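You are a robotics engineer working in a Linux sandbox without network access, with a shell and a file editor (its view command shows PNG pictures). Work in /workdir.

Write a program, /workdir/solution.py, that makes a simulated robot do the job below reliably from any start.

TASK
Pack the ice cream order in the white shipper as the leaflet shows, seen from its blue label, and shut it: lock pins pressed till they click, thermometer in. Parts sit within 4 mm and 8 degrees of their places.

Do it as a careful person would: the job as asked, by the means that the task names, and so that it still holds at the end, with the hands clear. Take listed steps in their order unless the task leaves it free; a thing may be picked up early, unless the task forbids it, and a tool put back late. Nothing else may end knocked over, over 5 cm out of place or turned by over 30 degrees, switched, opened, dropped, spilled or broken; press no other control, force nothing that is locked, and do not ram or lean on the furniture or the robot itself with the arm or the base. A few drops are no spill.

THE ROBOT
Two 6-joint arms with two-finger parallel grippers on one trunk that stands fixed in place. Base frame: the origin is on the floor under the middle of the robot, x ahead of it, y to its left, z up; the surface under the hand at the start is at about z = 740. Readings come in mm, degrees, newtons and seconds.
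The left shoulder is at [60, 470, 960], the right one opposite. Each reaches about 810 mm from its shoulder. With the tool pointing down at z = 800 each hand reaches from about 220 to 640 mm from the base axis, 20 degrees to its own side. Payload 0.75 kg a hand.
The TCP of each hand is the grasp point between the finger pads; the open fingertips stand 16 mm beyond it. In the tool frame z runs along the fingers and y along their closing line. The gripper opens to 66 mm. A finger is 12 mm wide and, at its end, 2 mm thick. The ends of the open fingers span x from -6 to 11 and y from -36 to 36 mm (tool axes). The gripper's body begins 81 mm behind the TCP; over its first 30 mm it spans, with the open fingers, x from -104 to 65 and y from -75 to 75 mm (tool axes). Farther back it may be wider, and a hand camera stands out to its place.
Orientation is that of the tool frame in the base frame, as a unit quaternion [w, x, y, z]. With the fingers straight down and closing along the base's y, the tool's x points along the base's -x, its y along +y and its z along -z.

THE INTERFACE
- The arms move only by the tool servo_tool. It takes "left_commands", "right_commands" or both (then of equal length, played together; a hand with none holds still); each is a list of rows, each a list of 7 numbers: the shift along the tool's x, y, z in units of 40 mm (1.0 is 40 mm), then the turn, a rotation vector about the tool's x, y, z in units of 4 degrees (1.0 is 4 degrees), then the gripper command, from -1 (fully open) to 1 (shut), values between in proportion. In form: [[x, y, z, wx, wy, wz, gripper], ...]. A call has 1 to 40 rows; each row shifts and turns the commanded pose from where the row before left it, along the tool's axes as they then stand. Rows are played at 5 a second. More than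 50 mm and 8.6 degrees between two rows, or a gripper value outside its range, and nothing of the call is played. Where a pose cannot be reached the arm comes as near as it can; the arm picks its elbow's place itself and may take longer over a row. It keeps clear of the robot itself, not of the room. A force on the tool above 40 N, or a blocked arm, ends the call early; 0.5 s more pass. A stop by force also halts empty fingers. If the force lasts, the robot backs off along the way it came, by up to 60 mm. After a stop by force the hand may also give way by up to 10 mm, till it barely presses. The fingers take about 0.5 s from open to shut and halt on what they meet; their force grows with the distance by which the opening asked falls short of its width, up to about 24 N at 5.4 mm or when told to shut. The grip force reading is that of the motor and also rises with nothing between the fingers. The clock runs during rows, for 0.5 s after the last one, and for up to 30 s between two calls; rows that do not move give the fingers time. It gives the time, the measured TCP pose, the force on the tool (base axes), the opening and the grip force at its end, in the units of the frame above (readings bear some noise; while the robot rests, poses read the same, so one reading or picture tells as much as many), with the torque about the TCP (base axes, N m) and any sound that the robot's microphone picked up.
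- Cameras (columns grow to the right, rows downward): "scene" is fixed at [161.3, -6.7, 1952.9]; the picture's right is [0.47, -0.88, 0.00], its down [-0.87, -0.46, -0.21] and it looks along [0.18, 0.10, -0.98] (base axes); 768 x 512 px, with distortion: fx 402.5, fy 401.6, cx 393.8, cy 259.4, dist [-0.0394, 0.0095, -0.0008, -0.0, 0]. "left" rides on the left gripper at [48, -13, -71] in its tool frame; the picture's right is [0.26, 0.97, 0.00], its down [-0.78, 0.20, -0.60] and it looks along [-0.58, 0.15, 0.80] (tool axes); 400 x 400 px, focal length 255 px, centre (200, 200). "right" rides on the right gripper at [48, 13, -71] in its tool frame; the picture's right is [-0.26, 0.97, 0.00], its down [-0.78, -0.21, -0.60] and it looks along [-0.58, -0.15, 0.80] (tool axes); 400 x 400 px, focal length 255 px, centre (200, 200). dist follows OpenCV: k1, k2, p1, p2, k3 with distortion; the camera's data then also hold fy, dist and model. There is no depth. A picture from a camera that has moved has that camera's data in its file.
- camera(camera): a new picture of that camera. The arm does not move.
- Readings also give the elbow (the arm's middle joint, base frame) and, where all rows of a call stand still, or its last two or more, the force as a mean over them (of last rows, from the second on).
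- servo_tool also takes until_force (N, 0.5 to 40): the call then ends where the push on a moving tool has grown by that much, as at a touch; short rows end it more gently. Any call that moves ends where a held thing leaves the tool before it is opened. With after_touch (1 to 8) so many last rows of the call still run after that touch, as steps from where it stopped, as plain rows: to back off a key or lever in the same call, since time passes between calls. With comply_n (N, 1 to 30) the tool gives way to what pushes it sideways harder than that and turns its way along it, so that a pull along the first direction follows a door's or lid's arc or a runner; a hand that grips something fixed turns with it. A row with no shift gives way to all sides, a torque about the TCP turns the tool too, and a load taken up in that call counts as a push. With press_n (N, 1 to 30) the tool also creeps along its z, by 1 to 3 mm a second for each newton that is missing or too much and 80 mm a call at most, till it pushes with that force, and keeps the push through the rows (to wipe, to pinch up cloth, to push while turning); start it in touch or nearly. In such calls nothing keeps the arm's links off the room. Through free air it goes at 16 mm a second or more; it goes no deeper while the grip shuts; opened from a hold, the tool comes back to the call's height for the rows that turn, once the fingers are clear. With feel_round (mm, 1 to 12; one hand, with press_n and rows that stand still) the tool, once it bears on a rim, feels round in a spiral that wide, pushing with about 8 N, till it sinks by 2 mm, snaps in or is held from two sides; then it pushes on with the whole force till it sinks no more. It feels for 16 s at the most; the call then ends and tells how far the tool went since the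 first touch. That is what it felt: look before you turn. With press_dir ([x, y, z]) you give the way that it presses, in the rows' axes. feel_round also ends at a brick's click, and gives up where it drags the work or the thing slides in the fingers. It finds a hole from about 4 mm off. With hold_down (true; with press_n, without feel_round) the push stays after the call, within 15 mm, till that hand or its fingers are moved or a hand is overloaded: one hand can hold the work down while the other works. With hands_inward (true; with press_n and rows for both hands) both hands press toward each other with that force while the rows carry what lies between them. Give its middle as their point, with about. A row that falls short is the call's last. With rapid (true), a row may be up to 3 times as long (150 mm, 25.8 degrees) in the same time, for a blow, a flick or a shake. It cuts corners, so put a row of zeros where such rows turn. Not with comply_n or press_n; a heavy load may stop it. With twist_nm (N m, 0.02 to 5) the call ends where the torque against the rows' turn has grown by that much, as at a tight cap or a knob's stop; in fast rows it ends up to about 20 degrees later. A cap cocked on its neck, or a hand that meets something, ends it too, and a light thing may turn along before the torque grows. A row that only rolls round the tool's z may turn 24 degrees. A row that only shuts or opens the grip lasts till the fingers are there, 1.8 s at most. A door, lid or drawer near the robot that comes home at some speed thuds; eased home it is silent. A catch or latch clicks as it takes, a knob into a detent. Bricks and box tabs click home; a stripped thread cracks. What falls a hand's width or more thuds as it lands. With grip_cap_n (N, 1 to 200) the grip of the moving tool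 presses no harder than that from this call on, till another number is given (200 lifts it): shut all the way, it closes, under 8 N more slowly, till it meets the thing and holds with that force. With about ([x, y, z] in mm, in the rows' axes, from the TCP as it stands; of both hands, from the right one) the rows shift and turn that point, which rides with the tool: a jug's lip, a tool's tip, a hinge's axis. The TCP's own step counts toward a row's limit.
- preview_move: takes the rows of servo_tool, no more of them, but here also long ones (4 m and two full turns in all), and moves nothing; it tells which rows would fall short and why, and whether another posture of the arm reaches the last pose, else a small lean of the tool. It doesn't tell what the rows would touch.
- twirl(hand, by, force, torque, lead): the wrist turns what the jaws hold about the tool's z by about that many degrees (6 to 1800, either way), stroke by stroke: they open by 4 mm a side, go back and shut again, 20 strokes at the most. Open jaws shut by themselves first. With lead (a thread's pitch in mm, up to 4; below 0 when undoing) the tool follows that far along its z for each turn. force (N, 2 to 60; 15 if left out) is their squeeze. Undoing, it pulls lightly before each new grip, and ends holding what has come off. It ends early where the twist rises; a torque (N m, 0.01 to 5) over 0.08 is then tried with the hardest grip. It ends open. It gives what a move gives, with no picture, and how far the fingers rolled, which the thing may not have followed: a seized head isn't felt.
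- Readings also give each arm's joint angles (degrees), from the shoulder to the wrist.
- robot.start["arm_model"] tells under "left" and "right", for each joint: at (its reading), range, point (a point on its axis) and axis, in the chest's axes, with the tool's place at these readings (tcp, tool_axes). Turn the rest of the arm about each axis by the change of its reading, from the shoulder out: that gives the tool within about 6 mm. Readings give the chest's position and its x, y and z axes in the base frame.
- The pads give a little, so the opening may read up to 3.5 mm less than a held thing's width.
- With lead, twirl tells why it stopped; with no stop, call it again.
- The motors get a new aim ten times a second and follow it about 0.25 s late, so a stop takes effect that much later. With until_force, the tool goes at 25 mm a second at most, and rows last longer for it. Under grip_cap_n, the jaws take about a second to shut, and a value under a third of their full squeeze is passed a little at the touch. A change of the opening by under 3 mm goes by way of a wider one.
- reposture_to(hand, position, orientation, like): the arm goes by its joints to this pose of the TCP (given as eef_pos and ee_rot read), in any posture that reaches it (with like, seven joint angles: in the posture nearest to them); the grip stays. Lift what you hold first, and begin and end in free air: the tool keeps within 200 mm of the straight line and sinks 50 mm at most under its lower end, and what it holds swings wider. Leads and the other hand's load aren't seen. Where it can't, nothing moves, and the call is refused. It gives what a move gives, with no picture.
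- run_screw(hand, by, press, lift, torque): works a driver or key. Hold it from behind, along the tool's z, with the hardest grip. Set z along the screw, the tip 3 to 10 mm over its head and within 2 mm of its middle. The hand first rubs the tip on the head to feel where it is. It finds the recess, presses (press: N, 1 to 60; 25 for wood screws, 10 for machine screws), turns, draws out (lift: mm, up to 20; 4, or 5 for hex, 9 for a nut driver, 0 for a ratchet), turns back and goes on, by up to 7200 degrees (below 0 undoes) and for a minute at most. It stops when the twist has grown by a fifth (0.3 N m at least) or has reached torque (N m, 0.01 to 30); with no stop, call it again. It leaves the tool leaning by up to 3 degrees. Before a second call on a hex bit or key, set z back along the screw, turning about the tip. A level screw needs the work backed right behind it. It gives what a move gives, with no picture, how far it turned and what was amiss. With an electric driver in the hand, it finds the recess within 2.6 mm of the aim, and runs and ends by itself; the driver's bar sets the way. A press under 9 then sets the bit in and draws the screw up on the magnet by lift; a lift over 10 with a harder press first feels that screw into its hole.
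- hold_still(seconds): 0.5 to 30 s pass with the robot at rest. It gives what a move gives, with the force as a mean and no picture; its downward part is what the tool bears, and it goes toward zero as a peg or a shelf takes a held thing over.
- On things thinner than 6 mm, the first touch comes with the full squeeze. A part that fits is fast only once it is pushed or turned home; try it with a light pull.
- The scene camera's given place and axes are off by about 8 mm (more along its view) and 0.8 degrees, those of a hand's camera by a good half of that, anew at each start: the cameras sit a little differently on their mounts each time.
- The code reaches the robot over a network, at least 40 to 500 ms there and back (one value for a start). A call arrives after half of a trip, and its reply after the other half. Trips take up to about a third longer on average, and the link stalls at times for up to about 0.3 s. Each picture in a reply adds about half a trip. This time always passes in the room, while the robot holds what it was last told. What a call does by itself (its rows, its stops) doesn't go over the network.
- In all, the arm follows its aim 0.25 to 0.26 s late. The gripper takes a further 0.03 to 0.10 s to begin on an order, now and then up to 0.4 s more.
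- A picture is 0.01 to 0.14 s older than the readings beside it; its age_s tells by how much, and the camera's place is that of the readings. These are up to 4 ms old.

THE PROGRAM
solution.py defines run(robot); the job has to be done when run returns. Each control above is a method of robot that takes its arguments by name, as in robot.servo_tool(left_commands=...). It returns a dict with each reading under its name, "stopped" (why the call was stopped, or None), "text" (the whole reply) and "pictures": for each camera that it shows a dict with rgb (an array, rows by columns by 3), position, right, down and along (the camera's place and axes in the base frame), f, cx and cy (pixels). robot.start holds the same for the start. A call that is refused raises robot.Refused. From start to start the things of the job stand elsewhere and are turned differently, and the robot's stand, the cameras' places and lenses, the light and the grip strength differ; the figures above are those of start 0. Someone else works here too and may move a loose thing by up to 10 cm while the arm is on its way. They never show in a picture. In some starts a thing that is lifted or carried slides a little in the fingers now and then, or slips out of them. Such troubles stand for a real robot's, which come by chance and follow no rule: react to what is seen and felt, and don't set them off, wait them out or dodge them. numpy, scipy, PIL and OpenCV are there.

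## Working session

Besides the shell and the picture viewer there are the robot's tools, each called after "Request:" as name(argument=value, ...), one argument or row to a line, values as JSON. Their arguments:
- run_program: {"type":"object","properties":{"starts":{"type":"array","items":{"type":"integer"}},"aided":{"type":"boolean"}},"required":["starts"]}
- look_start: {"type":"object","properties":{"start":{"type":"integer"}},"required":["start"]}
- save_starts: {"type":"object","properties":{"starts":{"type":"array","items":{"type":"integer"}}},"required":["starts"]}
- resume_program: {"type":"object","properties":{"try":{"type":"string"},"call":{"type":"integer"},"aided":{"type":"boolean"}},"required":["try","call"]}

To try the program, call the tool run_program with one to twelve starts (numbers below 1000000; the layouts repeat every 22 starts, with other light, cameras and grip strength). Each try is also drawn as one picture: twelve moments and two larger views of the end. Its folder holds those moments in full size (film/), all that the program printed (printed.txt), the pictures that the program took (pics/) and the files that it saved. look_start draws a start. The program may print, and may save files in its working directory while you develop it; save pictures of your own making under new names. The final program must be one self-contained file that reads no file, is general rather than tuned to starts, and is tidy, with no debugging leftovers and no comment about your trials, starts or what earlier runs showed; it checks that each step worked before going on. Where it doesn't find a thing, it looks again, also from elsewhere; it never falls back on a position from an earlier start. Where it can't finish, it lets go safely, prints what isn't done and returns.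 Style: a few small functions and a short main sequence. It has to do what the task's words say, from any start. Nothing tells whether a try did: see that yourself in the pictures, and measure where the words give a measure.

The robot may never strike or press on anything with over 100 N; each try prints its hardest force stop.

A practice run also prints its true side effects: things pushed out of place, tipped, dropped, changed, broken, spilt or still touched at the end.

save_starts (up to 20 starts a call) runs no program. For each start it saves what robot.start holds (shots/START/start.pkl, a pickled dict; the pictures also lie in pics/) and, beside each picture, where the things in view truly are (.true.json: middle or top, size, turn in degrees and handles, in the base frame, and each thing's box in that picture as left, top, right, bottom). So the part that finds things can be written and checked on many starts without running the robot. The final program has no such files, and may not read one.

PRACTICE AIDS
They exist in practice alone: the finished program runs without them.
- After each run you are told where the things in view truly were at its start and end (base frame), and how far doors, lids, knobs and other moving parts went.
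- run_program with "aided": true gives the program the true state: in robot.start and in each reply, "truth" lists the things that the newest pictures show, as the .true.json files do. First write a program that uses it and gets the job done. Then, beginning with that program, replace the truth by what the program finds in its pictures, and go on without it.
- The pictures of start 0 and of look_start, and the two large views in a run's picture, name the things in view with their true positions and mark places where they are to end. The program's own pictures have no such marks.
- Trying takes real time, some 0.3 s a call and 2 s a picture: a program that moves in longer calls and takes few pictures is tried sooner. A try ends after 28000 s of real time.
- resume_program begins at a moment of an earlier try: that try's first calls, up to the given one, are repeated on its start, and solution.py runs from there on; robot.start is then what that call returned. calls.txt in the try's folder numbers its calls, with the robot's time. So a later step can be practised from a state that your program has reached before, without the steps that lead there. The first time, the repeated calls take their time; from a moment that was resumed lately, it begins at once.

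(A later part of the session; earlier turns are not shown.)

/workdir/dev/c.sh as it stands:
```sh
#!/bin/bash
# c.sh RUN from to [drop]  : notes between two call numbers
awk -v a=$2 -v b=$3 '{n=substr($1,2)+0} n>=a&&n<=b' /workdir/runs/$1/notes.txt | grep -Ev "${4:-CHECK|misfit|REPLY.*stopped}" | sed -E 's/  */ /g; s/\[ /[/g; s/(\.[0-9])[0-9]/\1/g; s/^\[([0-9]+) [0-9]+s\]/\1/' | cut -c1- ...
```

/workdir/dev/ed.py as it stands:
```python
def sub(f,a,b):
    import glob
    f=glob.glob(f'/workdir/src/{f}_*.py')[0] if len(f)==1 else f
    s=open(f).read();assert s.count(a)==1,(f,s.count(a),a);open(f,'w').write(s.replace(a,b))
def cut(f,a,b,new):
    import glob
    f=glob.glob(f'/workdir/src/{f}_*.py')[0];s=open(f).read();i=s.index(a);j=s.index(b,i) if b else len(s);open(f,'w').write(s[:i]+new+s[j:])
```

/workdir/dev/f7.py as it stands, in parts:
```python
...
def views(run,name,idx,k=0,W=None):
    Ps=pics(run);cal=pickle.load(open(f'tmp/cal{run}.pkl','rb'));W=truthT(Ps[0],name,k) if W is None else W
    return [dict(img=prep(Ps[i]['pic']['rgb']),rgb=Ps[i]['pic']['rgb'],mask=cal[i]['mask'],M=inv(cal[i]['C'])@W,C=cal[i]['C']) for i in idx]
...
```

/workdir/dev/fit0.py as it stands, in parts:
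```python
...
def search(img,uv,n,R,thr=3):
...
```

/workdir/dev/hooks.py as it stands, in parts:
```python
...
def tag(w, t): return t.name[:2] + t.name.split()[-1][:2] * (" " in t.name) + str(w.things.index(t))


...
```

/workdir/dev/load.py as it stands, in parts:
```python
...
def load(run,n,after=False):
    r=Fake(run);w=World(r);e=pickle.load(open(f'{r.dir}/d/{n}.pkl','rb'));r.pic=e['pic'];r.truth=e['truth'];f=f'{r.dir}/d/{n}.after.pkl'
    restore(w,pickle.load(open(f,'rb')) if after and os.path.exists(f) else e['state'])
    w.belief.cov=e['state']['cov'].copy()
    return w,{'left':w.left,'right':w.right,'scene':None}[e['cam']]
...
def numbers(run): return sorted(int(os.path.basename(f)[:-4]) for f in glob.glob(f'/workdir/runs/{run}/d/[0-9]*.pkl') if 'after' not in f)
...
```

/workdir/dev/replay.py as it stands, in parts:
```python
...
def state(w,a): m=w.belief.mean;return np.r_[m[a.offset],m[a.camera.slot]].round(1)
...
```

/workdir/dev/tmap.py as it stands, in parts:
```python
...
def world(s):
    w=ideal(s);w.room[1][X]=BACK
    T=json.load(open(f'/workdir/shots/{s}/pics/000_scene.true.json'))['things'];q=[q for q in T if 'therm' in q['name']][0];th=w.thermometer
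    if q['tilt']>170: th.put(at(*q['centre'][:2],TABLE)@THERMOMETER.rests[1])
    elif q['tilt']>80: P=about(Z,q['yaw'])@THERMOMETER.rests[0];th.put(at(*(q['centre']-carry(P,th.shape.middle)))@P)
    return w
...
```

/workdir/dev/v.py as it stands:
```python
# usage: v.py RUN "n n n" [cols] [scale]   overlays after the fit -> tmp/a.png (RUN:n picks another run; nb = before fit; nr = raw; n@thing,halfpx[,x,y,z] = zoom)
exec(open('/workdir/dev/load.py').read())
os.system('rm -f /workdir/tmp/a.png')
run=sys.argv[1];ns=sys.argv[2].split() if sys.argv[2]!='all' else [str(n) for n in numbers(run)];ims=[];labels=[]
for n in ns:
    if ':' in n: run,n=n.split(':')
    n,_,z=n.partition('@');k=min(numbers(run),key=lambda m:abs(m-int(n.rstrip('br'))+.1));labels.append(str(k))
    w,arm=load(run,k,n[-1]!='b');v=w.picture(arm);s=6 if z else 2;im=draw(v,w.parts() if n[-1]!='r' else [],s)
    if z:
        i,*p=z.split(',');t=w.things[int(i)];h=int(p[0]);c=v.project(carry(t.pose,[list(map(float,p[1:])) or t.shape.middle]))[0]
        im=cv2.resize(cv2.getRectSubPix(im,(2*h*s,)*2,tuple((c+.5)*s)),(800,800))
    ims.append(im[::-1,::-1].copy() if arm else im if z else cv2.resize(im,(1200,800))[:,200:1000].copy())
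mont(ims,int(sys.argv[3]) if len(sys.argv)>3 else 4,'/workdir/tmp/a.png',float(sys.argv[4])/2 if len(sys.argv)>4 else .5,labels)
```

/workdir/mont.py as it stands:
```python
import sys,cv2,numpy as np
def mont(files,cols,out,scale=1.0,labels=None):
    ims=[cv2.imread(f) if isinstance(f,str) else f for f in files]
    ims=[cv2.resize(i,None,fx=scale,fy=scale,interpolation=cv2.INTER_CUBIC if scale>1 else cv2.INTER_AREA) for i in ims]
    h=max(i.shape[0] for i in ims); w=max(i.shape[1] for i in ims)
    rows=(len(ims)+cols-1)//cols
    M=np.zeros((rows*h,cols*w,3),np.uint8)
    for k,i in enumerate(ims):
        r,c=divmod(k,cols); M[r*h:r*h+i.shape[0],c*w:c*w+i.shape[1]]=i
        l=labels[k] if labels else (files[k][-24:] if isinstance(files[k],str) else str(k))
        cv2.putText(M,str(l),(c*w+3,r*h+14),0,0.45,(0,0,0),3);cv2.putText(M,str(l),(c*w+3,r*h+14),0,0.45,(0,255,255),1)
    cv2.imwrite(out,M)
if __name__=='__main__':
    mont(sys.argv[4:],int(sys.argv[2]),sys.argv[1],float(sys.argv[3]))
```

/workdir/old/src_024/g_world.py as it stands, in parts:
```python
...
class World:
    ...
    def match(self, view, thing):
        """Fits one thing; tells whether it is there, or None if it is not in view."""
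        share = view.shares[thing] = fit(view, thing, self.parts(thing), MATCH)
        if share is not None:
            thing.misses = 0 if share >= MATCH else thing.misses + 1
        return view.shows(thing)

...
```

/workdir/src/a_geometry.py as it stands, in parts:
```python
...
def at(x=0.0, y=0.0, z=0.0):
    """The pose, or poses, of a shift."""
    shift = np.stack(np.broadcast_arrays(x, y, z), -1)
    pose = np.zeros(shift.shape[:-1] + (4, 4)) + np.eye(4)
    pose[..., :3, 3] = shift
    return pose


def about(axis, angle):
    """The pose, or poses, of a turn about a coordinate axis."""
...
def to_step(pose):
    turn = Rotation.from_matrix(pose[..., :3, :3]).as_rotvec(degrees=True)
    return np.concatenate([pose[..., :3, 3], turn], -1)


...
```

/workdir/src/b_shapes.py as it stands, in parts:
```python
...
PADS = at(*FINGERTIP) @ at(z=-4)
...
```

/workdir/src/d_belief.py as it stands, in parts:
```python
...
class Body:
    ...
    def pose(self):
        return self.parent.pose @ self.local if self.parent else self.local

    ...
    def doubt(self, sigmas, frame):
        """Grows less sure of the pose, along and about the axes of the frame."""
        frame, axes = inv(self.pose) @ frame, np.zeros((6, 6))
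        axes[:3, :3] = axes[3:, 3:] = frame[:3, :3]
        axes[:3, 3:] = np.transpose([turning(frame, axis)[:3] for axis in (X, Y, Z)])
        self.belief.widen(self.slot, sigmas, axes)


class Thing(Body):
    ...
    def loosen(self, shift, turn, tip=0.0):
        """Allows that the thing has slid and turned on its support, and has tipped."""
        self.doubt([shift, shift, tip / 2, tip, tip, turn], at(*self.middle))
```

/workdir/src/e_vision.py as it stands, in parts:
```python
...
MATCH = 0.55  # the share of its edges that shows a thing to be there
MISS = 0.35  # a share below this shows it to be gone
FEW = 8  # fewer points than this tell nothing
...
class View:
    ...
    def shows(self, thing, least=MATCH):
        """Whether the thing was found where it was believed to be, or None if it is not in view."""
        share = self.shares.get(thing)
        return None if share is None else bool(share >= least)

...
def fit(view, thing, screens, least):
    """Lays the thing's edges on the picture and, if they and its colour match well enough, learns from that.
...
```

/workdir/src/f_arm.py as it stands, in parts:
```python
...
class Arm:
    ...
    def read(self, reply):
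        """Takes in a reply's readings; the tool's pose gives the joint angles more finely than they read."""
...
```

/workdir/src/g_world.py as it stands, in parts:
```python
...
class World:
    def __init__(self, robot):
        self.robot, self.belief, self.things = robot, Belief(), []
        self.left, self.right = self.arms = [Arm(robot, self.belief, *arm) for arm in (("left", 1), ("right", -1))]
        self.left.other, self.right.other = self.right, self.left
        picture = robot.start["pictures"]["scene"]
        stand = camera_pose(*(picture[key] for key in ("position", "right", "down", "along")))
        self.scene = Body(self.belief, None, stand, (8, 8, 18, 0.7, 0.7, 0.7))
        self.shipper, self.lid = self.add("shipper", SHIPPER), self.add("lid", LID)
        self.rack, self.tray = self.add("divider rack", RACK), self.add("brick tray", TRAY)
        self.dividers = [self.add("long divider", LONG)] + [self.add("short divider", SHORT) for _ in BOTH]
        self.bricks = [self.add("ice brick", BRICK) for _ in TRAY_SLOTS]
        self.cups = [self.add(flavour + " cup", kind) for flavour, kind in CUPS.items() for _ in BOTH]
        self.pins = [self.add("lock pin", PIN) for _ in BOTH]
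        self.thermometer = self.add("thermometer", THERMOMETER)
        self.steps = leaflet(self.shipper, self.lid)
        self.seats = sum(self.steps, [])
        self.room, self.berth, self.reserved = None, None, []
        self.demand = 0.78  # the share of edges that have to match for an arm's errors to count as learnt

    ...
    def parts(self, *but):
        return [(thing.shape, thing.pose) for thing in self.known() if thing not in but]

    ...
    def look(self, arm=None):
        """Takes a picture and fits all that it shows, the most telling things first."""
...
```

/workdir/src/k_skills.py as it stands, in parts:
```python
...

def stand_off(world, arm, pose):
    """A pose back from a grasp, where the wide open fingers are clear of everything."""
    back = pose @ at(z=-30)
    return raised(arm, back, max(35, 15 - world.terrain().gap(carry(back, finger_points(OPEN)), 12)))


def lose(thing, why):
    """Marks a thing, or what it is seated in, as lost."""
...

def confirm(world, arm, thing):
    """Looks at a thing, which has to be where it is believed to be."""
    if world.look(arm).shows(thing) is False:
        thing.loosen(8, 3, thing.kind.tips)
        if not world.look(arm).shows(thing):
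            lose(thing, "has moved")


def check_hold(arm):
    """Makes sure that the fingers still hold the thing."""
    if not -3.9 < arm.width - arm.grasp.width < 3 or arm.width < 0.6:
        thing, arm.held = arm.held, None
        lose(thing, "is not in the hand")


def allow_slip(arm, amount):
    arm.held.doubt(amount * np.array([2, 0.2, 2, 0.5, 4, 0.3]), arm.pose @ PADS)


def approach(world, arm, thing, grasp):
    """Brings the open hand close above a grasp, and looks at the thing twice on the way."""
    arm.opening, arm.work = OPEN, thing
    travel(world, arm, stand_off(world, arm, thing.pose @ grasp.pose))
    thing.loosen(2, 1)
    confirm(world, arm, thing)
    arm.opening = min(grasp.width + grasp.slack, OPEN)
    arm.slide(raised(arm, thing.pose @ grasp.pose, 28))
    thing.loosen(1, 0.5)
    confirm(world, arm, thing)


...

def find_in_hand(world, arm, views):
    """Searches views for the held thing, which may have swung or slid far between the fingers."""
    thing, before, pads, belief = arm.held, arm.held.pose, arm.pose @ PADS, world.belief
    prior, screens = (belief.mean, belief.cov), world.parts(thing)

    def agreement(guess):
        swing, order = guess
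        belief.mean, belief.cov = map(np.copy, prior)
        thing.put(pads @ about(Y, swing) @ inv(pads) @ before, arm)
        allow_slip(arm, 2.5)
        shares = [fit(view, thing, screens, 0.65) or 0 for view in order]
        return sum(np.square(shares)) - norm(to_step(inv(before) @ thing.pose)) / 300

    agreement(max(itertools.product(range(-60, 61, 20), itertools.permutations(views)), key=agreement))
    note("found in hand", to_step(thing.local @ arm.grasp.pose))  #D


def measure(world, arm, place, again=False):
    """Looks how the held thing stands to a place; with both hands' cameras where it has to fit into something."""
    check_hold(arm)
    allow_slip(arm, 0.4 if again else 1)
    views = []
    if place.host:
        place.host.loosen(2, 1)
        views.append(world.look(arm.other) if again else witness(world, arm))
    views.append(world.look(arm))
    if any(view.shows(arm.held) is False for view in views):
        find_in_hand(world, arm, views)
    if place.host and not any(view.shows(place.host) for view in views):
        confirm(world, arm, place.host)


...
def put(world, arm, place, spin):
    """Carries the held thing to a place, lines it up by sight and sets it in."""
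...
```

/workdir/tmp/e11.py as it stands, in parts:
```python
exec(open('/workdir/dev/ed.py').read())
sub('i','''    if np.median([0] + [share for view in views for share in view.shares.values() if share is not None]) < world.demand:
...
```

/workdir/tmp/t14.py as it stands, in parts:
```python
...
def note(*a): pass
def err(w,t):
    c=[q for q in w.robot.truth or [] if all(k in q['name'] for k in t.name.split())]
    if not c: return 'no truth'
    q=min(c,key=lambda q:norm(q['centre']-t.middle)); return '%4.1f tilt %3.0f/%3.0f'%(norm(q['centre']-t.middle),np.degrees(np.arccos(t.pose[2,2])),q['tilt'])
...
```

```bash
cd /workdir; grep "VERDICT ice" runs/036_start127/notes.txt; python - <<'E'
exec(open('dev/load.py').read())
last=None
for n in [k for k in numbers('036_start127') if 640<k<830]:
    e=pickle.load(open(f'runs/036_start127/d/{n}.pkl','rb'))
    b=[(q['centre'],q['yaw'],q['tilt']) for q in e['truth'] if 'brick' in q['name'] and q['centre'][1]>330]
    if b and b!=last: print(n,b); last=b
E
dev/c.sh 036_start127 632 680 "zzz" 60 | sed -E 's/(lodi4|shdi[56]|icbr[79]|icbr10|sh0|li1|dira2|brtr3|stcu1[12]|chcu1[34]|picu1[56]|lopi1[78]|th19):[0-9]+!? ?//g' | cut -c1-150; python dev/v.py 036_start127 "822 824 826" 3 1.1
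```

```text
[590 1288s] VERDICT ice brick [-0.35 -0.34 -0.  ] tilt 0
[692 1515s] VERDICT ice brick [  0.62 -32.72  42.  ] tilt 53
[732 1598s] VERDICT ice brick [ 0.34 -0.64  0.  ] tilt 0
[790 1706s] VERDICT ice brick [ 0.56 -1.41  0.  ] tilt 0
644 [([510.0, 388.0, 899.0], 2.0, 2)]
647 [([515.0, 386.0, 893.0], 2.0, 3)]
691 [([492.0, 384.0, 841.0], 2.0, 53)]
632 look L icbr8:68 
632 REFOUND icbr8 [330. -27. 790.] 4 true ([330.0, -41.0, 789.0], 0, 90.0)
632 CHECKPOINT ice brick
632 misfit ice brick 306.3 3.5
632 plan ice brick left 1.4 start 0.9 3
635 look L icbr8:68 
637 look L icbr8:74 
638 at grasp [1.1 0.1 0.1 0.1 0.2 0.1] [62. 48. 58. -3. 71. 153.]
640 gripped 17.6
641 stop seat 0.4 0
644 look R icbr8:60
645 look L icbr8:87
647 look R icbr8:65
648 look L icbr8:86
649 over [-0.7 0.1 -1.3 0.1 0.2 0.0] in hand [3.7 0.5 3.1 -0.8 0.6 -0.1] [10. 27. 77. 1. 76. 12.]
650 lower [0.5 -0.8 21.4 -0.0 0.0 0.0] [0. 0. 0.]
651 lower [1.4 -0.5 18.0 -0.0 -0.3 -0.0] [-0.3 0.4 -0.9 ]
652 lower [1.4 -0.4 13.0 -0.1 -0.5 -0.0] [-1.0 0.6 -2.1]
653 lower [2.3 -0.4 9.6 -0.3 -0.6 -0.0] [-1.5 0.8 -2.6]
654 lower [2.3 0.8 6.4 -0.2 -0.8 0.2 ] [-1.5 1.0 -3. ]
655 lower [2.3 0.6 1.4 -0.2 -0.6 -0.0] [-1.5 0.5 -3. ]
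656 lower [1.8 -1.6 36.8 -0.2 -0.4 0.1] [0. 0. 0.]
657 lower [1.6 -0.8 33.5 -0.1 -0.6 0.1] [-0.9 0.8 -2.7]
658 lower [2.7 -0.5 31.3 -0.1 -0.8 0.2] [-1.5 1.2 -3. ]
659 lower [2.9 -0.3 29.0 -0.3 -1.0 0.0] [-1.5 1.4 -3. ]
660 lower [2.9 0.5 26.4 -0.1 -0.9 -0.0] [-1.5 1.5 -3. ]
661 lower [2.0 0.0 23.5 -0.1 -0.5 -0.0] [-1.5 1.2 -3. ]
662 lower [3.1 0.2 21.6 -0.1 -0.8 0.0] [-1.5 1.1 -3. ]
663 lower [4.1 -0.0 20.1 -0.2 -1.0 -0. ] [-1.5 0.9 -3. ]
664 lower [4.1 0.1 19.6 -0.2 -1.1 0.0] [-1.5 0.9 -3. ]
665 wiggled [0.1 -0.2 17.9 0.0 0.0 0.0]
666 lower [3.1 -0.9 15.7 -0.0 -0.4 0.0] [-0. 0. -0.]
667 lower [4.9 -0.9 13.6 -0.1 -1. 0.1] [-1.5 0.4 -1.8]
668 lower [5.5 -0.6 11.3 -0.1 -1. 0.1] [-1.5 0.7 -3. ]
669 lower [6.1 -0.5 9.2 -0.3 -1.2 0.2] [-1.5 1.0 -3. ]
670 lower [6.8 -0.3 7.2 -0.2 -1.4 0.0] [-1.5 1.1 -3. ]
671 lower [6.3 -0.1 2.9 -0.3 -1.3 -0.0] [-1.5 1.2 -3. ]
672 lower [6.0 0.4 2.9 -0.2 -1.2 0.2] [-1.5 1.2 -3. ]
673 wiggled [0.0 -0.5 0.4 -0.2 0.3 0.1]
674 lower [3.0 -0.9 1.7 -0.0 -0.4 -0.1] [-0. 0. -0.]
675 lower [3.7 0.0 16.7 -0.0 -0.5 -0.2] [0. 0. 0.]
676 lower [5.3 0.2 13.8 -0.0 -1.0 -0.0] [-1.5 -0.1 -1.4]
677 lower [6.1 0.0 13.3 -0.1 -1.2 -0.0] [-1.5 -0.3 -3. ]
678 wiggled [1.4 -0.3 12.8 -0.0 -0.0 0.1]
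679 lower [3.4 -0.4 12.7 -0.0 -0.4 -0.0] [-0. -0. -0.]
680 lower [5.3 -0.6 12.3 -0.1 -0.9 -0.0] [-1.5 0.1 -2.9]
```

View /workdir/tmp/a.png

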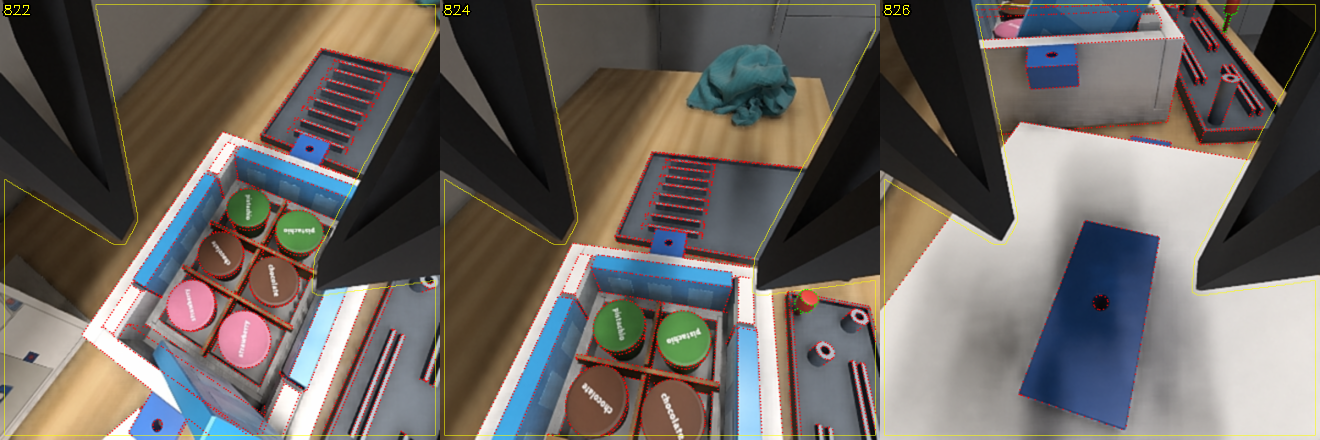

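```bash
cd /workdir; dev/c.sh 036_start127 684 693 "lower|wigg" 60 | sed -E 's/(lodi4|shdi[56]|icbr[79]|icbr10|sh0|li1|dira2|brtr3|stcu1[12]|chcu1[34]|picu1[56]|lopi1[78]|th19):[0-9]+!? ?//g' | cut -c1-150; cat > tmp/t17.py <<'E'
import glob,re,os,numpy as np,pickle,collections
S=collections.defaultdict(list)
K=lambda i:['shipper','lid','rack','tray','long','short','short']['0123456'.index(str(i))] if i<7 else 'brick' if i<11 else 'choc' if i in(13,14) else 'cup' if i<17 else 'pin' if i<19 else 'therm'
for r in sorted(glob.glob('runs/03[45]_*')+glob.glob('runs/029_start5*')+glob.glob('runs/033_start10[0356]')):
    L=open(r+'/notes.txt').read().split('\n'); looks=[]
    for l in L:
        m=re.match(r'\[(\d+) \d+s\] look ([LRS]) (.*)',l)
        if m:
            s=pickle.load(open(f'{r}/d/{m[1]}.after.pkl','rb')); held=[(k,a['held']) for k,a in zip('LR',s['arms']) if a['held'] is not None]
            looks.append((int(m[1]),m[2],{int(i):int(v) for i,v in re.findall(r'(\d+):(\d+)',m[3])},held[0] if held else None,s))
        m=re.search(r'review (\D*) [\d.]+ [\d.]+ \[(.*)\]',l)
        if m: S['review',m[1]].append(max([100*v for v in eval(m[2]) if v is not None],default=-1))
    for k,(n,c,sh,h,s) in enumerate(looks):
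        if k<2: continue
        p=looks[k-1][3]
        if h and not p:
            S['approach1',K(h[1])].append(looks[k-2][2].get(h[1],-1)); S['approach2',K(h[1])].append(looks[k-1][2].get(h[1],-1))
        if h and c!='S': S['own' if c==h[0] else 'witness',K(h[1])].append(sh.get(h[1],-1))
        if p and not h and c!='S':
            if c==p[0]: S['staged',K(p[1])].append(sh.get(p[1],-1))
            else:
                a,b=sh.get(p[1],-1),looks[k+1][2].get(p[1],-1)
                S['seated own',K(p[1])].append(b); S['seated max',K(p[1])].append(max(a,b))
for k in sorted(S):
    v=np.sort(S[k]); w=v[v>=0]; print(*k,len(v),'none',(v<0).sum(),w[:5].astype(int),np.percentile(w,[10,50]).round() if len(w) else '')
E
python tmp/t17.py | cut -c1-120 | head -80
```

```text
691 look R icbr8:59 
692 look L icbr8:71 
692 CHECKPOINT ice brick
692 misfit ice brick 2.4 1.5
692 misfit ice brick 2.4 1.5
692 VERDICT ice brick [0.6 -32.7 42. ] tilt 53
693 look S icbr8:37! 
693 CHECKPOINT ice brick
693 misfit ice brick 365.7 87.4
693 plan ice brick right 5.5 start 0.4 67
approach1 brick 213 none 0 [75 76 78 80 80] [84. 93.]
approach1 choc 97 none 0 [61 65 72 78 79] [82. 90.]
approach1 cup 180 none 0 [58 59 66 72 76] [84. 91.]
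approach1 lid 28 none 0 [96 97 97 97 97] [97. 98.]
approach1 long 28 none 0 [85 86 89 89 90] [89. 92.]
approach1 pin 77 none 0 [76 79 79 82 82] [84. 94.]
approach1 short 56 none 0 [89 89 90 91 91] [91. 96.]
approach1 therm 46 none 0 [70 71 77 78 79] [79. 91.]
approach2 brick 213 none 0 [69 70 70 72 72] [82. 94.]
approach2 choc 97 none 0 [56 62 72 76 80] [82. 92.]
approach2 cup 180 none 0 [65 67 71 72 76] [84. 92.]
approach2 lid 28 none 0 [94 94 95 95 95] [95. 97.]
approach2 long 28 none 0 [87 90 90 90 91] [90. 94.]
approach2 pin 77 none 0 [61 80 80 81 82] [86. 94.]
approach2 short 56 none 0 [90 90 90 91 92] [94. 98.]
approach2 therm 46 none 0 [66 68 74 83 85] [85. 94.]
own brick 327 none 0 [70 71 72 74 74] [87. 97.]
own choc 169 none 0 [31 37 50 51 57] [81. 93.]
own cup 296 none 0 [60 63 67 69 71] [82. 92.]
own lid 59 none 0 [88 88 89 90 90] [91. 94.]
own long 90 none 0 [79 80 80 80 81] [84. 91.]
own pin 154 none 0 [83 84 85 85 86] [89. 95.]
own short 180 none 0 [90 91 92 92 93] [95. 99.]
own therm 74 none 0 [85 86 86 86 86] [88. 93.]
review chocolate cup 112 none 56 [77 78 79 79 81] [82. 94.]
review ice brick 224 none 112 [84 89 90 92 93] [94. 98.]
review lid 28 none 0 [97 97 98 98 98] [ 98. 100.]
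review lock pin 56 none 14 [77 83 83 85 86] [86. 98.]
review long divider 56 none 28 [68 75 80 91 92] [88. 96.]
review pistachio cup 112 none 56 [81 81 82 83 84] [85. 92.]
review short divider 112 none 56 [50 77 94 94 94] [94. 98.]
review strawberry cup 112 none 56 [78 78 79 80 81] [82. 97.]
review thermometer 28 none 0 [64 69 72 74 76] [73. 80.]
seated max brick 114 none 0 [82 85 89 90 91] [93. 96.]
seated max choc 62 none 0 [58 63 69 69 73] [84. 94.]
seated max cup 116 none 0 [62 65 65 80 81] [90. 96.]
seated max lid 28 none 0 [94 95 96 98 98] [97. 99.]
seated max long 28 none 0 [85 88 89 90 90] [90. 94.]
seated max pin 77 none 0 [64 70 77 77 78] [83. 94.]
seated max short 56 none 0 [93 95 95 95 96] [96. 99.]
seated max therm 28 none 0 [68 76 81 82 85] [82. 93.]
seated own brick 114 none 0 [52 67 68 69 71] [83. 94.]
seated own choc 62 none 0 [58 60 69 69 73] [83. 93.]
seated own cup 116 none 0 [42 58 63 75 77] [88. 95.]
seated own lid 28 none 0 [94 95 96 98 98] [97. 99.]
seated own long 28 none 0 [85 85 87 89 89] [88. 92.]
seated own pin 77 none 0 [37 43 67 70 77] [82. 92.]
seated own short 56 none 0 [89 95 95 95 95] [96. 99.]
seated own therm 28 none 0 [68 74 75 76 78] [76. 92.]
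staged brick 99 none 0 [72 74 76 78 81] [86. 94.]
staged choc 35 none 0 [77 84 86 88 89] [88. 94.]
staged cup 64 none 0 [ 0 46 86 86 86] [87. 94.]
staged therm 18 none 0 [86 87 88 89 89] [88. 92.]
witness brick 228 none 0 [68 69 74 74 77] [82. 91.]
witness choc 133 none 0 [18 26 34 35 39] [59. 88.]
witness cup 232 none 0 [55 61 65 66 68] [79. 91.]
witness lid 56 none 0 [90 91 92 93 94] [94. 98.]
witness long 90 none 0 [72 75 75 75 76] [78. 88.]
witness pin 154 none 40 [58 58 69 71 72] [80. 93.]
witness short 180 none 0 [52 62 62 66 66] [74. 85.]
witness therm 56 none 6 [66 68 73 76 78] [79. 92.]
```

```bash
cd /workdir; python - <<'E'
exec(open('dev/ed.py').read())
sub('e','MISS = 0.35','PLAIN = 0.78  # a share that leaves no doubt\nMISS = 0.35')
sub('g','self.demand = 0.78 ','self.demand = PLAIN ')
cut('k','def confirm','def check_hold','''def reconsider(world, thing, views, guesses, doubt):
    """Tries other poses for a thing that the views show only in part, and takes one that suits them clearly better."""
    belief, before, screens = world.belief, thing.pose, world.parts(thing)
    prior, shares = (belief.mean, belief.cov, thing.base), [view.shares.get(thing) or 0 for view in views]

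    def agreement(choice):
        belief.mean, belief.cov, thing.base = map(np.copy, prior)
        if choice is None:
            return sum(np.square(shares)) + 0.2
        thing.put(choice[0], thing.parent)
        doubt()
        fits = [fit(view, thing, screens, 0.65) or 0 for view in choice[1]]
        return sum(np.square(fits)) * (max(fits) >= 0.65) - norm(to_step(inv(before) @ thing.pose)) / 400

    if any(view.shows(thing, PLAIN) is False for view in views):
        agreement(max([None, *itertools.product(guesses, itertools.permutations(views))], key=agreement))
        note("reconsidered", thing.name, np.array(shares), to_step(inv(before) @ thing.pose))  #D


def confirm(world, arm, thing):
    """A view of a thing, which has to be where it is believed to be."""
    view = world.look(arm)
    if view.shows(thing) is False:
        thing.loosen(8, 3, thing.kind.tips)
        view = world.look(arm)
        if not view.shows(thing):
            lose(thing, "has moved")
    return view


''')
cut('k','def find_in_hand','def measure','')
sub('k','''    if any(view.shows(arm.held) is False for view in views):
        find_in_hand(world, arm, views)
''','''    swings = arm.pose @ PADS @ about(Y, range(-60, 61, 20)) @ inv(PADS) @ arm.held.local
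    reconsider(world, arm.held, views, [*swings, *arm.held.pose @ ENDWISE], lambda: allow_slip(arm, 2.5))
''')
sub('k','''    thing.loosen(2, 1)
    confirm(world, arm, thing)
''','''    thing.loosen(2, 1)
    view = confirm(world, arm, thing)
    reconsider(world, thing, [view], thing.pose @ ENDWISE, lambda: thing.loosen(7, 3, thing.kind.tips))
''')
sub('k','def stand_off','ENDWISE = at(np.array([-16, 0, 16]))\n\n\ndef stand_off')
E
sed -n 1,8p src/k_skills.py
cat > tmp/t18.py <<'E'
exec(open('tmp/t14.py').read().split('runs=')[0])
runs=sorted(sum([glob.glob(f'runs/{p}*') for p in sys.argv[1:]],[]));count=collections.Counter()
for r in runs:
    run=os.path.basename(r); looks=[]
    for l in open(r+'/notes.txt'):
        m=re.match(r'\[(\d+) \d+s\] look ([LRS]) (.*)',l)
        if m:
            s=pickle.load(open(f'{r}/d/{m[1]}.after.pkl','rb')); held=[(k,a['held']) for k,a in zip('LR',s['arms']) if a['held'] is not None]
            looks.append((int(m[1]),m[2],{int(i):int(v) for i,v in re.findall(r'(\d+):(\d+)',m[3])},held[0] if held else None))
    for k,(n,c,sh,h) in enumerate(looks):
        if k<2 or not h or c=='S': continue
        jobs=[]
        if not looks[k-1][3] and looks[k-2][2].get(h[1],99)<78: jobs.append('approach')
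        two=looks[k-1][0]==n-1 and looks[k-1][1] not in (c,'S')
        if c==h[0] and min(sh.get(h[1],99),looks[k-1][2].get(h[1],99) if two else 99)<78: jobs.append('held')
        for job in jobs:
            count[job]+=1
            if job=='approach':
                w,cam=load(run,looks[k-2][0]); t=w.things[h[1]]; views=[w.look(cam)]; b=t.pose; e0=err(w,t)
                reconsider(w,t,views,t.pose@ENDWISE,lambda:t.loosen(7,3,t.kind.tips))
            else:
                w,cam=load(run,n-two); t=w.things[h[1]]; arm=t.parent; views=[w.look(cam)]
                if two:
                    e=pickle.load(open(f'{r}/d/{n}.pkl','rb')); w.robot.pic=e['pic']; w.robot.truth=e['truth']; views.append(w.look(arm))
                b=t.pose; e0=err(w,t)
                swings = arm.pose @ PADS @ about(Y, range(-60, 61, 20)) @ inv(PADS) @ arm.held.local
                reconsider(w, t, views, [*swings, *t.pose @ ENDWISE], lambda: allow_slip(arm, 2.5))
            if abs(b-t.pose).max()>1e-6:
                print(run,n,job,tag(w,t),[v.shares.get(t) and round(float(v.shares[t]),2) for v in views],e0,'| new',err(w,t),[round(float(fit(v,t,w.parts(t),2) or 0),2) for v in views],to_step(inv(b)@t.pose).round().astype(int))
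print(count)
E
time python tmp/t18.py 036_start127 035 034 029_start57 033_start100 2>&1 | cut -c1-170 | head -50
```

```text
# ---------------------------------------------------------------- picking up and putting down

ENDWISE = at(np.array([-16, 0, 16]))


def stand_off(world, arm, pose):
    """A pose back from a grasp, where the wide open fingers are clear of everything."""
    back = pose @ at(z=-30)
029_start57 203 held shdi6 [0.69, 0.99]  5.5 tilt   1/  0 | new  5.5 tilt   1/  0 [0.74, 0.99] [ 0  0  0  0 -1  0]
029_start57 270 approach chcu13 [0.68]  9.5 tilt   8/  0 | new  7.4 tilt   2/  0 [0.96] [ 4  1  2  1 -6  0]
029_start57 271 held chcu13 [0.78, 0.63]  3.0 tilt   3/  8 | new  3.8 tilt   7/  8 [0.85, 0.98] [ 4  0 -2  1 -4  0]
029_start57 274 held chcu13 [0.61, 0.52]  6.9 tilt   1/ 14 | new  4.2 tilt  13/ 14 [0.64, 0.92] [ 12  -3   7  -3 -14   1]
029_start57 832 held lopi17 [0.58, 0.95]  4.2 tilt   1/  1 | new  4.1 tilt   2/  1 [0.0, 0.92] [0 0 0 0 0 0]
029_start57 934 held th19 [0.68, 0.99]  4.6 tilt   0/  0 | new  4.5 tilt   1/  0 [0.79, 0.98] [0 0 0 0 0 0]
033_start100 415 held chcu14 [0.26]  8.5 tilt   1/ 52 | new  7.6 tilt  53/ 52 [0.92] [  7 -21   9 -51 -15   1]
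033_start100 560 held icbr8 [0.71, 0.85]  9.1 tilt   0/  0 | new  9.0 tilt   2/  0 [0.94, 0.84] [-1 -4 -3 -3  0  0]
033_start100 828 held lopi17 [0.69, 0.94]  8.7 tilt   2/  2 | new  8.8 tilt   2/  2 [0.69, 0.96] [0 0 0 0 0 0]
034_start102 236 held picu16 [0.7, 0.94]  2.0 tilt   1/  1 | new  2.2 tilt   1/  1 [0.74, 0.95] [0 0 0 0 0 0]
034_start102 370 held chcu13 [0.76]  2.4 tilt   6/  1 | new  1.7 tilt   1/  1 [0.92] [-4 -2  2 -3  5  0]
034_start104 526 held chcu13 [0.93, 0.51]  7.1 tilt   1/  1 | new  8.0 tilt   0/  1 [0.95, 0.73] [ 1  0 -2 -1 -1  0]
034_start108 411 approach stcu12 [0.58]  4.5 tilt   8/  0 | new  4.5 tilt   3/  0 [0.99] [ 1  3  2  4 -3  0]
034_start108 525 approach stcu11 [0.7]  4.2 tilt   8/  0 | new  3.2 tilt   4/  0 [0.9] [ 0  2  2  4 -1  0]
034_start108 644 approach icbr8 [0.77]  5.4 tilt   0/  0 | new  3.6 tilt   3/  0 [0.99] [ 0  0 -1  0 -3  1]
034_start114 73 approach th19 [0.7]  1.6 tilt 179/180 | new  3.7 tilt 176/180 [0.9] [ 2  4 -1  4 -2  0]
034_start114 579 held icbr7 [0.89, 0.75]  2.0 tilt   1/  1 | new  2.2 tilt   1/  1 [0.88, 0.93] [-1  0  0  0  1  0]
035_start110 424 held chcu14 [0.64, 0.84]  4.0 tilt   1/  0 | new  4.9 tilt  12/  0 [0.89, 0.58] [-3  5  5 11  6  0]
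035_start115 204 held picu16 [0.77, 0.94]  5.9 tilt   1/  1 | new  5.9 tilt   1/  1 [0.93, 0.95] [0 0 0 0 0 0]
035_start115 723 held icbr10 [0.89, 0.73]  5.8 tilt   1/  1 | new  5.4 tilt   1/  1 [0.87, 0.9] [ 1  0  0  0 -1  0]
035_start116 232 held shdi6 [0.51, 0.99] 221.2 tilt   3/  0 | new 222.3 tilt   6/  0 [0.84, 0.99] [ 2  0  2  0 -3  0]
035_start116 247 held shdi6 [0.72, 1.0] 217.6 tilt   0/  0 | new 217.6 tilt   0/  0 [0.71, 1.0] [0 0 0 0 0 0]
035_start116 532 held icbr7 [0.87, 0.74] 206.0 tilt   2/  0 | new 205.2 tilt   1/  0 [0.84, 0.95] [ 1  0 -2  0 -2  0]
035_start116 903 approach th19 [0.7]  6.2 tilt 177/180 | new  4.8 tilt 179/180 [0.96] [-2  1  1  3  3  0]
035_start117 184 held chcu13 [0.64, 0.87]  4.5 tilt   7/  7 | new  4.2 tilt   7/  7 [0.85, 0.91] [0 0 0 0 0 0]
035_start117 302 held picu16 [0.61, 0.55]  5.3 tilt  13/  1 | new  3.5 tilt   1/  1 [0.92, 0.9] [ 5 -5  4 -8 -9  0]
035_start117 305 held picu16 [0.57, 0.56]  5.8 tilt   1/  9 | new  3.9 tilt  10/  9 [0.86, 0.9] [ 1 -1 -1 -7 -8  0]
035_start117 450 approach chcu14 [0.77]  1.7 tilt   6/  0 | new  1.3 tilt   5/  0 [0.96] [ 1  0  1 -1 -1  0]
035_start117 871 held th19 [0.76, 0.9]  4.4 tilt   0/  0 | new  4.3 tilt   0/  0 [0.94, 0.9] [0 0 0 0 0 0]
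035_start118 518 held stcu11 [0.76, 1.0]  2.5 tilt   0/  1 | new  2.4 tilt   1/  1 [0.81, 1.0] [ 1  0  0  0 -1  0]
035_start119 549 held chcu13 [0.24, 0.94]  3.7 tilt   1/  3 | new  3.5 tilt   3/  3 [0.45, 0.94] [ 1  0  0  0 -1  0]
035_start119 554 held chcu13 [0.79, 0.67]  5.2 tilt   4/ 16 | new  2.7 tilt  16/ 16 [0.97, 0.91] [  6  -4  -4  -6 -10   0]
035_start119 557 held chcu13 [0.46, 0.82]  3.9 tilt   2/ 12 | new  2.9 tilt  12/ 12 [0.91, 0.94] [ 3 -3 -1 -5 -9  0]
035_start119 565 held chcu13 [0.64, 0.81]  3.5 tilt   8/ 14 | new  3.1 tilt  13/ 14 [0.78, 0.95] [ 3 -1  1 -1 -5  0]
035_start119 568 held chcu13 [0.66, 0.85]  3.2 tilt   3/  6 | new  3.4 tilt   5/  6 [0.86, 0.98] [ 1  0  0  0 -2  0]
035_start120 346 held chcu14 [0.92, 0.55]  3.5 tilt   4/  1 | new  2.8 tilt   0/  1 [0.77, 0.84] [ 3  2 -3  2 -4  0]
035_start120 437 approach stcu12 [0.77]  4.0 tilt   1/  0 | new  3.8 tilt   4/  0 [0.94] [ 2  2  1  2 -3  0]
035_start120 533 approach stcu11 [0.76]  6.8 tilt   0/  0 | new  7.3 tilt   1/  0 [0.96] [-1  0  2  0  0  0]
035_start120 969 held lopi17 [0.72, 0.96]  1.8 tilt   1/  1 | new  1.8 tilt   1/  1 [0.0, 0.96] [0 0 0 0 0 0]
035_start122 341 approach stcu11 [0.73]  6.9 tilt   1/  0 | new  7.3 tilt   1/  0 [0.86] [ 0  0  0 -1 -1 -1]
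035_start122 459 held chcu14 [0.56, 0.95] 510.2 tilt   0/  0 | new 510.5 tilt   1/  0 [0.63, 0.77] [ 0 -1 -1 -1 -1  0]
036_start127 644 approach icbr8 [0.67] 14.6 tilt   4/  0 | new  3.8 tilt   1/  0 [0.89] [-17   3   0   2  -2   0]
036_start127 648 held icbr8 [0.65, 0.86] 13.4 tilt   1/  3 | new  4.6 tilt   3/  3 [0.94, 0.98] [-9  0  3  1 -2  0]
036_start127 840 held li1 [0.36, 0.88]  5.2 tilt  14/ 14 | new  4.9 tilt  14/ 14 [0.88, 0.96] [0 0 0 0 0 0]
036_start127 849 held li1 [0.77, 0.69]  2.8 tilt  20/ 21 | new  3.6 tilt  21/ 21 [1.0, 1.0] [ 2 -1  0 -2  0  3]
Counter({'held': 104, 'approach': 16})
real	1m53.530s
user	3m37.817s
sys	0m1.984s
```

```bash
cd /workdir; python - <<'E'
exec(open('dev/ed.py').read())
cut('k','def reconsider','def confirm','''def reconsider(world, thing, views, guesses, doubt):
    """Tries other poses for a thing that the views show only in part, and takes one that suits them clearly better."""
    belief, before, screens = world.belief, thing.pose, world.parts(thing)

    def rated(bonus):
        shares = [fit(view, thing, screens, 2) or 0 for view in views]
        return sum(np.square(shares)) + bonus, belief.mean, belief.cov, thing.base

    if any(view.shows(thing, PLAIN) is False for view in views):
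        states = [rated(0.15)]
        for guess, order in itertools.product(guesses, itertools.permutations(views)):
            belief.mean, belief.cov = map(np.copy, states[0][1:3])
            thing.put(guess, thing.parent)
            doubt()
            if max(fit(view, thing, screens, MATCH) or 0 for view in order) > 0.65:
                states.append(rated(-norm(to_step(inv(before) @ thing.pose)) / 400))
        _, belief.mean, belief.cov, thing.base = max(states, key=lambda state: state[0])
        note("reconsidered", thing.name, [view.shares.get(thing) and round(float(view.shares[thing]), 2) for view in views], to_step(inv(before) @ thing.pose))  #D


''')
E
time python tmp/t18.py 036_start127 035 034 029_start57 033_start100 030_start92 030_start95 2>&1 | cut -c1-150 | sed 's/_start/_/' | head -60
```

```text
029_57 270 approach chcu13 [0.68]  9.4 tilt   8/  0 | new  7.2 tilt   2/  0 [0.97] [ 4  1  2  1 -6  0]
029_57 271 held chcu13 [0.74, 0.68]  2.5 tilt   2/  8 | new  3.9 tilt   7/  8 [0.75, 0.98] [ 5  0 -2  2 -5  1]
029_57 274 held chcu13 [0.61, 0.55]  5.4 tilt   1/ 14 | new  4.1 tilt  13/ 14 [0.64, 0.94] [ 10  -2   6  -4 -13   1]
030_92 586 held stcu11 [0.57, 0.51]  3.6 tilt   2/ 14 | new  0.9 tilt  14/ 14 [1.0, 0.91] [ 1 11  3 16 -1  0]
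030_92 593 held stcu11 [0.72, 0.53]  2.4 tilt  11/ 23 | new  1.2 tilt  23/ 23 [0.97, 0.98] [ 1  4  0 12 -1  0]
030_92 597 held stcu11 [0.78, 0.6]  4.5 tilt   4/ 15 | new  1.9 tilt  13/ 15 [0.94, 0.93] [ 0  2  2 10  0  0]
030_92 600 held stcu11 [0.39, 0.38]  6.5 tilt   1/ 36 | new  1.2 tilt  36/ 36 [0.83, 0.99] [-1 19 11 37  2 -1]
030_95 80 held lodi4 [0.77, 0.68] 13.1 tilt   1/  1 | new  8.8 tilt   1/  1 [0.96, 0.8] [-5  0  0 -1  0  0]
030_95 110 held lodi4 [0.68, 0.73] 14.0 tilt   7/  8 | new 19.1 tilt  10/  8 [0.54, 0.95] [5 0 1 0 3 1]
030_95 113 held lodi4 [0.56, 0.74] 14.5 tilt   0/  1 | new 19.9 tilt   0/  1 [0.58, 0.94] [6 0 1 0 0 0]
030_95 136 held lodi4 [0.69, 0.68] 13.4 tilt   7/  8 | new 18.9 tilt  10/  8 [0.53, 0.92] [6 0 0 1 3 1]
030_95 166 held lodi4 [0.72, 0.64] 23.4 tilt   3/  3 | new 16.1 tilt   3/  3 [0.81, 0.91] [8 0 0 0 0 0]
030_95 169 held lodi4 [0.62, 0.64] 22.2 tilt   0/  2 | new 14.8 tilt   0/  2 [0.65, 0.93] [8 0 0 0 0 0]
030_95 197 held lodi4 [0.52, 0.94] 17.6 tilt   0/  1 | new 16.7 tilt   1/  1 [0.75, 0.89] [ 1  0  0  0 -1  0]
030_95 225 held lodi4 [0.6, 0.63] 11.5 tilt   7/  8 | new 16.8 tilt   8/  8 [0.6, 0.91] [-6  1  1  0 -1  1]
030_95 228 held lodi4 [0.55, 0.63] 11.3 tilt   0/  2 | new 19.2 tilt   6/  2 [0.53, 0.88] [-5  0  5  0 -5  0]
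030_95 242 held lodi4 [0.49, 0.48] 11.7 tilt   0/  8 | new 15.7 tilt   7/  8 [0.81, 0.89] [-1  0  3  0 -7  1]
030_95 245 held lodi4 [0.66, 0.66] 10.7 tilt   4/  5 | new 18.0 tilt   5/  5 [0.57, 0.93] [-8  0  0  0 -1  1]
030_95 269 held lodi4 [0.57, 0.74] 26.9 tilt   1/  1 | new 13.9 tilt   0/  1 [0.89, 0.74] [-16   0   2   0   1   0]
030_95 296 held lodi4 [0.51, 0.81] 18.7 tilt   1/  1 | new 15.2 tilt   1/  1 [0.73, 0.81] [-6  0  4  0 -1  0]
030_95 322 held lodi4 [0.7, 0.71] 15.3 tilt   7/  9 | new 19.9 tilt   9/  9 [0.54, 0.92] [5 0 0 0 2 0]
030_95 331 held lodi4 [0.7, 0.81] 20.8 tilt   3/  2 | new 13.6 tilt   2/  2 [0.95, 0.72] [9 0 0 0 0 0]
030_95 334 held lodi4 [0.67, 0.91] 19.8 tilt   0/  1 | new 14.1 tilt   1/  1 [0.96, 0.78] [ 9  0  1  0 -1  0]
030_95 362 held lodi4 [0.65, 0.86] 17.9 tilt   8/  8 | new 12.4 tilt   8/  8 [0.92, 0.73] [ 7  0 -1  0  0  0]
030_95 365 held lodi4 [0.57, 0.86] 18.1 tilt   0/  1 | new 11.9 tilt   1/  1 [0.91, 0.72] [8 0 0 0 0 0]
030_95 393 held lodi4 [0.66, 0.89] 18.1 tilt   8/  8 | new 16.2 tilt   7/  8 [0.85, 0.95] [2 0 0 0 0 0]
030_95 426 held lodi4 [0.4, 0.82] 19.4 tilt   7/  8 | new 19.9 tilt  10/  8 [0.58, 0.88] [-1  0  1  0  3  0]
030_95 452 held lodi4 [0.5, 0.66] 16.5 tilt   5/  8 | new 21.0 tilt   7/  8 [0.5, 0.9] [ 6  0 -1  0  2  0]
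030_95 465 held lodi4 [0.72, 0.79] 21.1 tilt   2/  2 | new 14.3 tilt   3/  2 [0.94, 0.87] [ 7  0 -1  0  0  0]
030_95 468 held lodi4 [0.59, 0.9] 19.0 tilt   1/  1 | new 14.4 tilt   1/  1 [0.82, 0.83] [6 0 0 0 0 0]
030_95 492 held lodi4 [0.53, 0.88] 18.1 tilt   6/  8 | new 12.4 tilt   8/  8 [0.92, 0.77] [ 7  1 -2 -1 -2  0]
030_95 523 held lodi4 [0.7, 0.63] 12.8 tilt   8/  8 | new 13.0 tilt   9/  8 [0.94, 0.68] [ 1  0  1 -1 -1  1]
030_95 527 held lodi4 [0.88, 0.65] 13.2 tilt   1/  1 | new 13.0 tilt   1/  1 [0.95, 0.68] [0 0 0 0 1 0]
030_95 530 held lodi4 [0.64, 0.71] 12.8 tilt   0/  1 | new 19.3 tilt   1/  1 [0.48, 0.95] [-7  0  1  0 -1  0]
030_95 588 held lodi4 [0.69, 0.69] 14.0 tilt   8/  8 | new 20.5 tilt   8/  8 [0.5, 0.87] [-9  0 -1 -1  0  0]
033_100 313 approach stcu11 [0.75]  7.2 tilt   0/  0 | new  8.1 tilt   1/  0 [0.9] [-1  0  0 -1  0  0]
033_100 415 held chcu14 [0.27]  8.5 tilt   1/ 52 | new  7.7 tilt  53/ 52 [0.92] [  7 -21   9 -51 -15   1]
033_100 560 held icbr8 [0.71, 0.83]  9.1 tilt   0/  0 | new  9.1 tilt   2/  0 [0.97, 0.91] [-1 -4 -3 -3  0  0]
033_100 828 held lopi17 [0.67, 0.93]  8.7 tilt   2/  2 | new  8.9 tilt   2/  2 [0.75, 0.93] [0 0 0 0 0 0]
034_102 236 held picu16 [0.78, 0.93]  2.0 tilt   1/  1 | new  2.1 tilt   1/  1 [0.79, 0.94] [0 0 0 0 0 0]
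034_102 370 held chcu13 [0.76]  2.3 tilt   6/  1 | new  1.7 tilt   1/  1 [0.92] [-4 -2  2 -2  5  0]
034_104 914 held icbr10 [0.98, 0.75]  5.9 tilt   2/  1 | new  5.7 tilt   2/  1 [1.0, 0.83] [0 0 0 0 0 0]
034_108 411 approach stcu12 [0.57]  4.4 tilt   8/  0 | new  4.1 tilt   4/  0 [0.96] [ 0  2  2  4 -2 -1]
034_108 525 approach stcu11 [0.67]  4.1 tilt   8/  0 | new  3.5 tilt   5/  0 [0.96] [ 1  1  2  3 -3 -1]
034_108 644 approach icbr8 [0.75]  5.4 tilt   0/  0 | new  5.3 tilt   2/  0 [0.99] [ 1  0 -2  0 -2  0]
034_108 784 held icbr10 [0.97, 0.71]  5.1 tilt   1/  1 | new  3.8 tilt   1/  1 [0.96, 0.93] [-2  1  0  1  1  0]
034_114 73 approach th19 [0.7]  1.7 tilt 179/180 | new  3.7 tilt 176/180 [0.88] [ 2  4 -1  4 -2  0]
035_115 720 held icbr10 [0.89, 0.7]  5.5 tilt   1/  1 | new  5.4 tilt   1/  1 [0.86, 0.97] [0 0 0 0 0 0]
035_115 723 held icbr10 [0.89, 0.74]  5.8 tilt   1/  1 | new  5.3 tilt   1/  1 [0.86, 0.9] [ 1  0  0  0 -1  0]
035_116 232 held shdi6 [0.6, 0.97] 221.3 tilt   3/  0 | new 221.9 tilt   5/  0 [0.89, 0.99] [ 1  0  1  0 -2  0]
035_116 247 held shdi6 [0.72, 1.0] 217.6 tilt   0/  0 | new 215.1 tilt   1/  0 [0.9, 0.99] [-2  0  0  0 -1  0]
035_116 532 held icbr7 [0.84, 0.73] 206.1 tilt   2/  0 | new 205.2 tilt   1/  0 [0.81, 0.94] [ 1  0 -2  0 -2  0]
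035_116 903 approach th19 [0.72]  6.2 tilt 177/180 | new  4.7 tilt 179/180 [0.96] [-2  1  1  3  3  0]
035_117 183 approach chcu13 [0.66]  3.5 tilt   7/  0 | new  1.6 tilt   0/  0 [0.93] [ 0  0  2 -2 -6  0]
035_117 302 held picu16 [0.68, 0.61]  5.0 tilt  10/  1 | new  3.5 tilt   1/  1 [0.9, 0.9] [ 1 -1 -1 -7 -7  0]
035_117 305 held picu16 [0.53, 0.62]  5.1 tilt   0/  9 | new  3.7 tilt  10/  9 [0.92, 0.95] [ 2 -2 -2 -6 -7  0]
035_117 450 approach chcu14 [0.7]  1.7 tilt   6/  0 | new  1.0 tilt   4/  0 [0.93] [ 1  0  1 -1 -2  0]
035_118 175 held shdi5 [0.74, 0.99]  1.9 tilt   0/  1 | new  2.2 tilt   1/  1 [0.9, 1.0] [-1  0 -1  0  0  0]
035_119 554 held chcu13 [0.77, 0.68]  5.1 tilt   4/ 16 | new  2.7 tilt  16/ 16 [0.98, 0.91] [  6  -4  -4  -6 -10   0]
035_119 557 held chcu13 [0.4, 0.81]  3.9 tilt   2/ 12 | new  2.9 tilt  11/ 12 [0.92, 0.97] [ 3 -2 -2 -4 -9  0]
real	4m43.537s
user	8m59.434s
sys	0m3.780s
```

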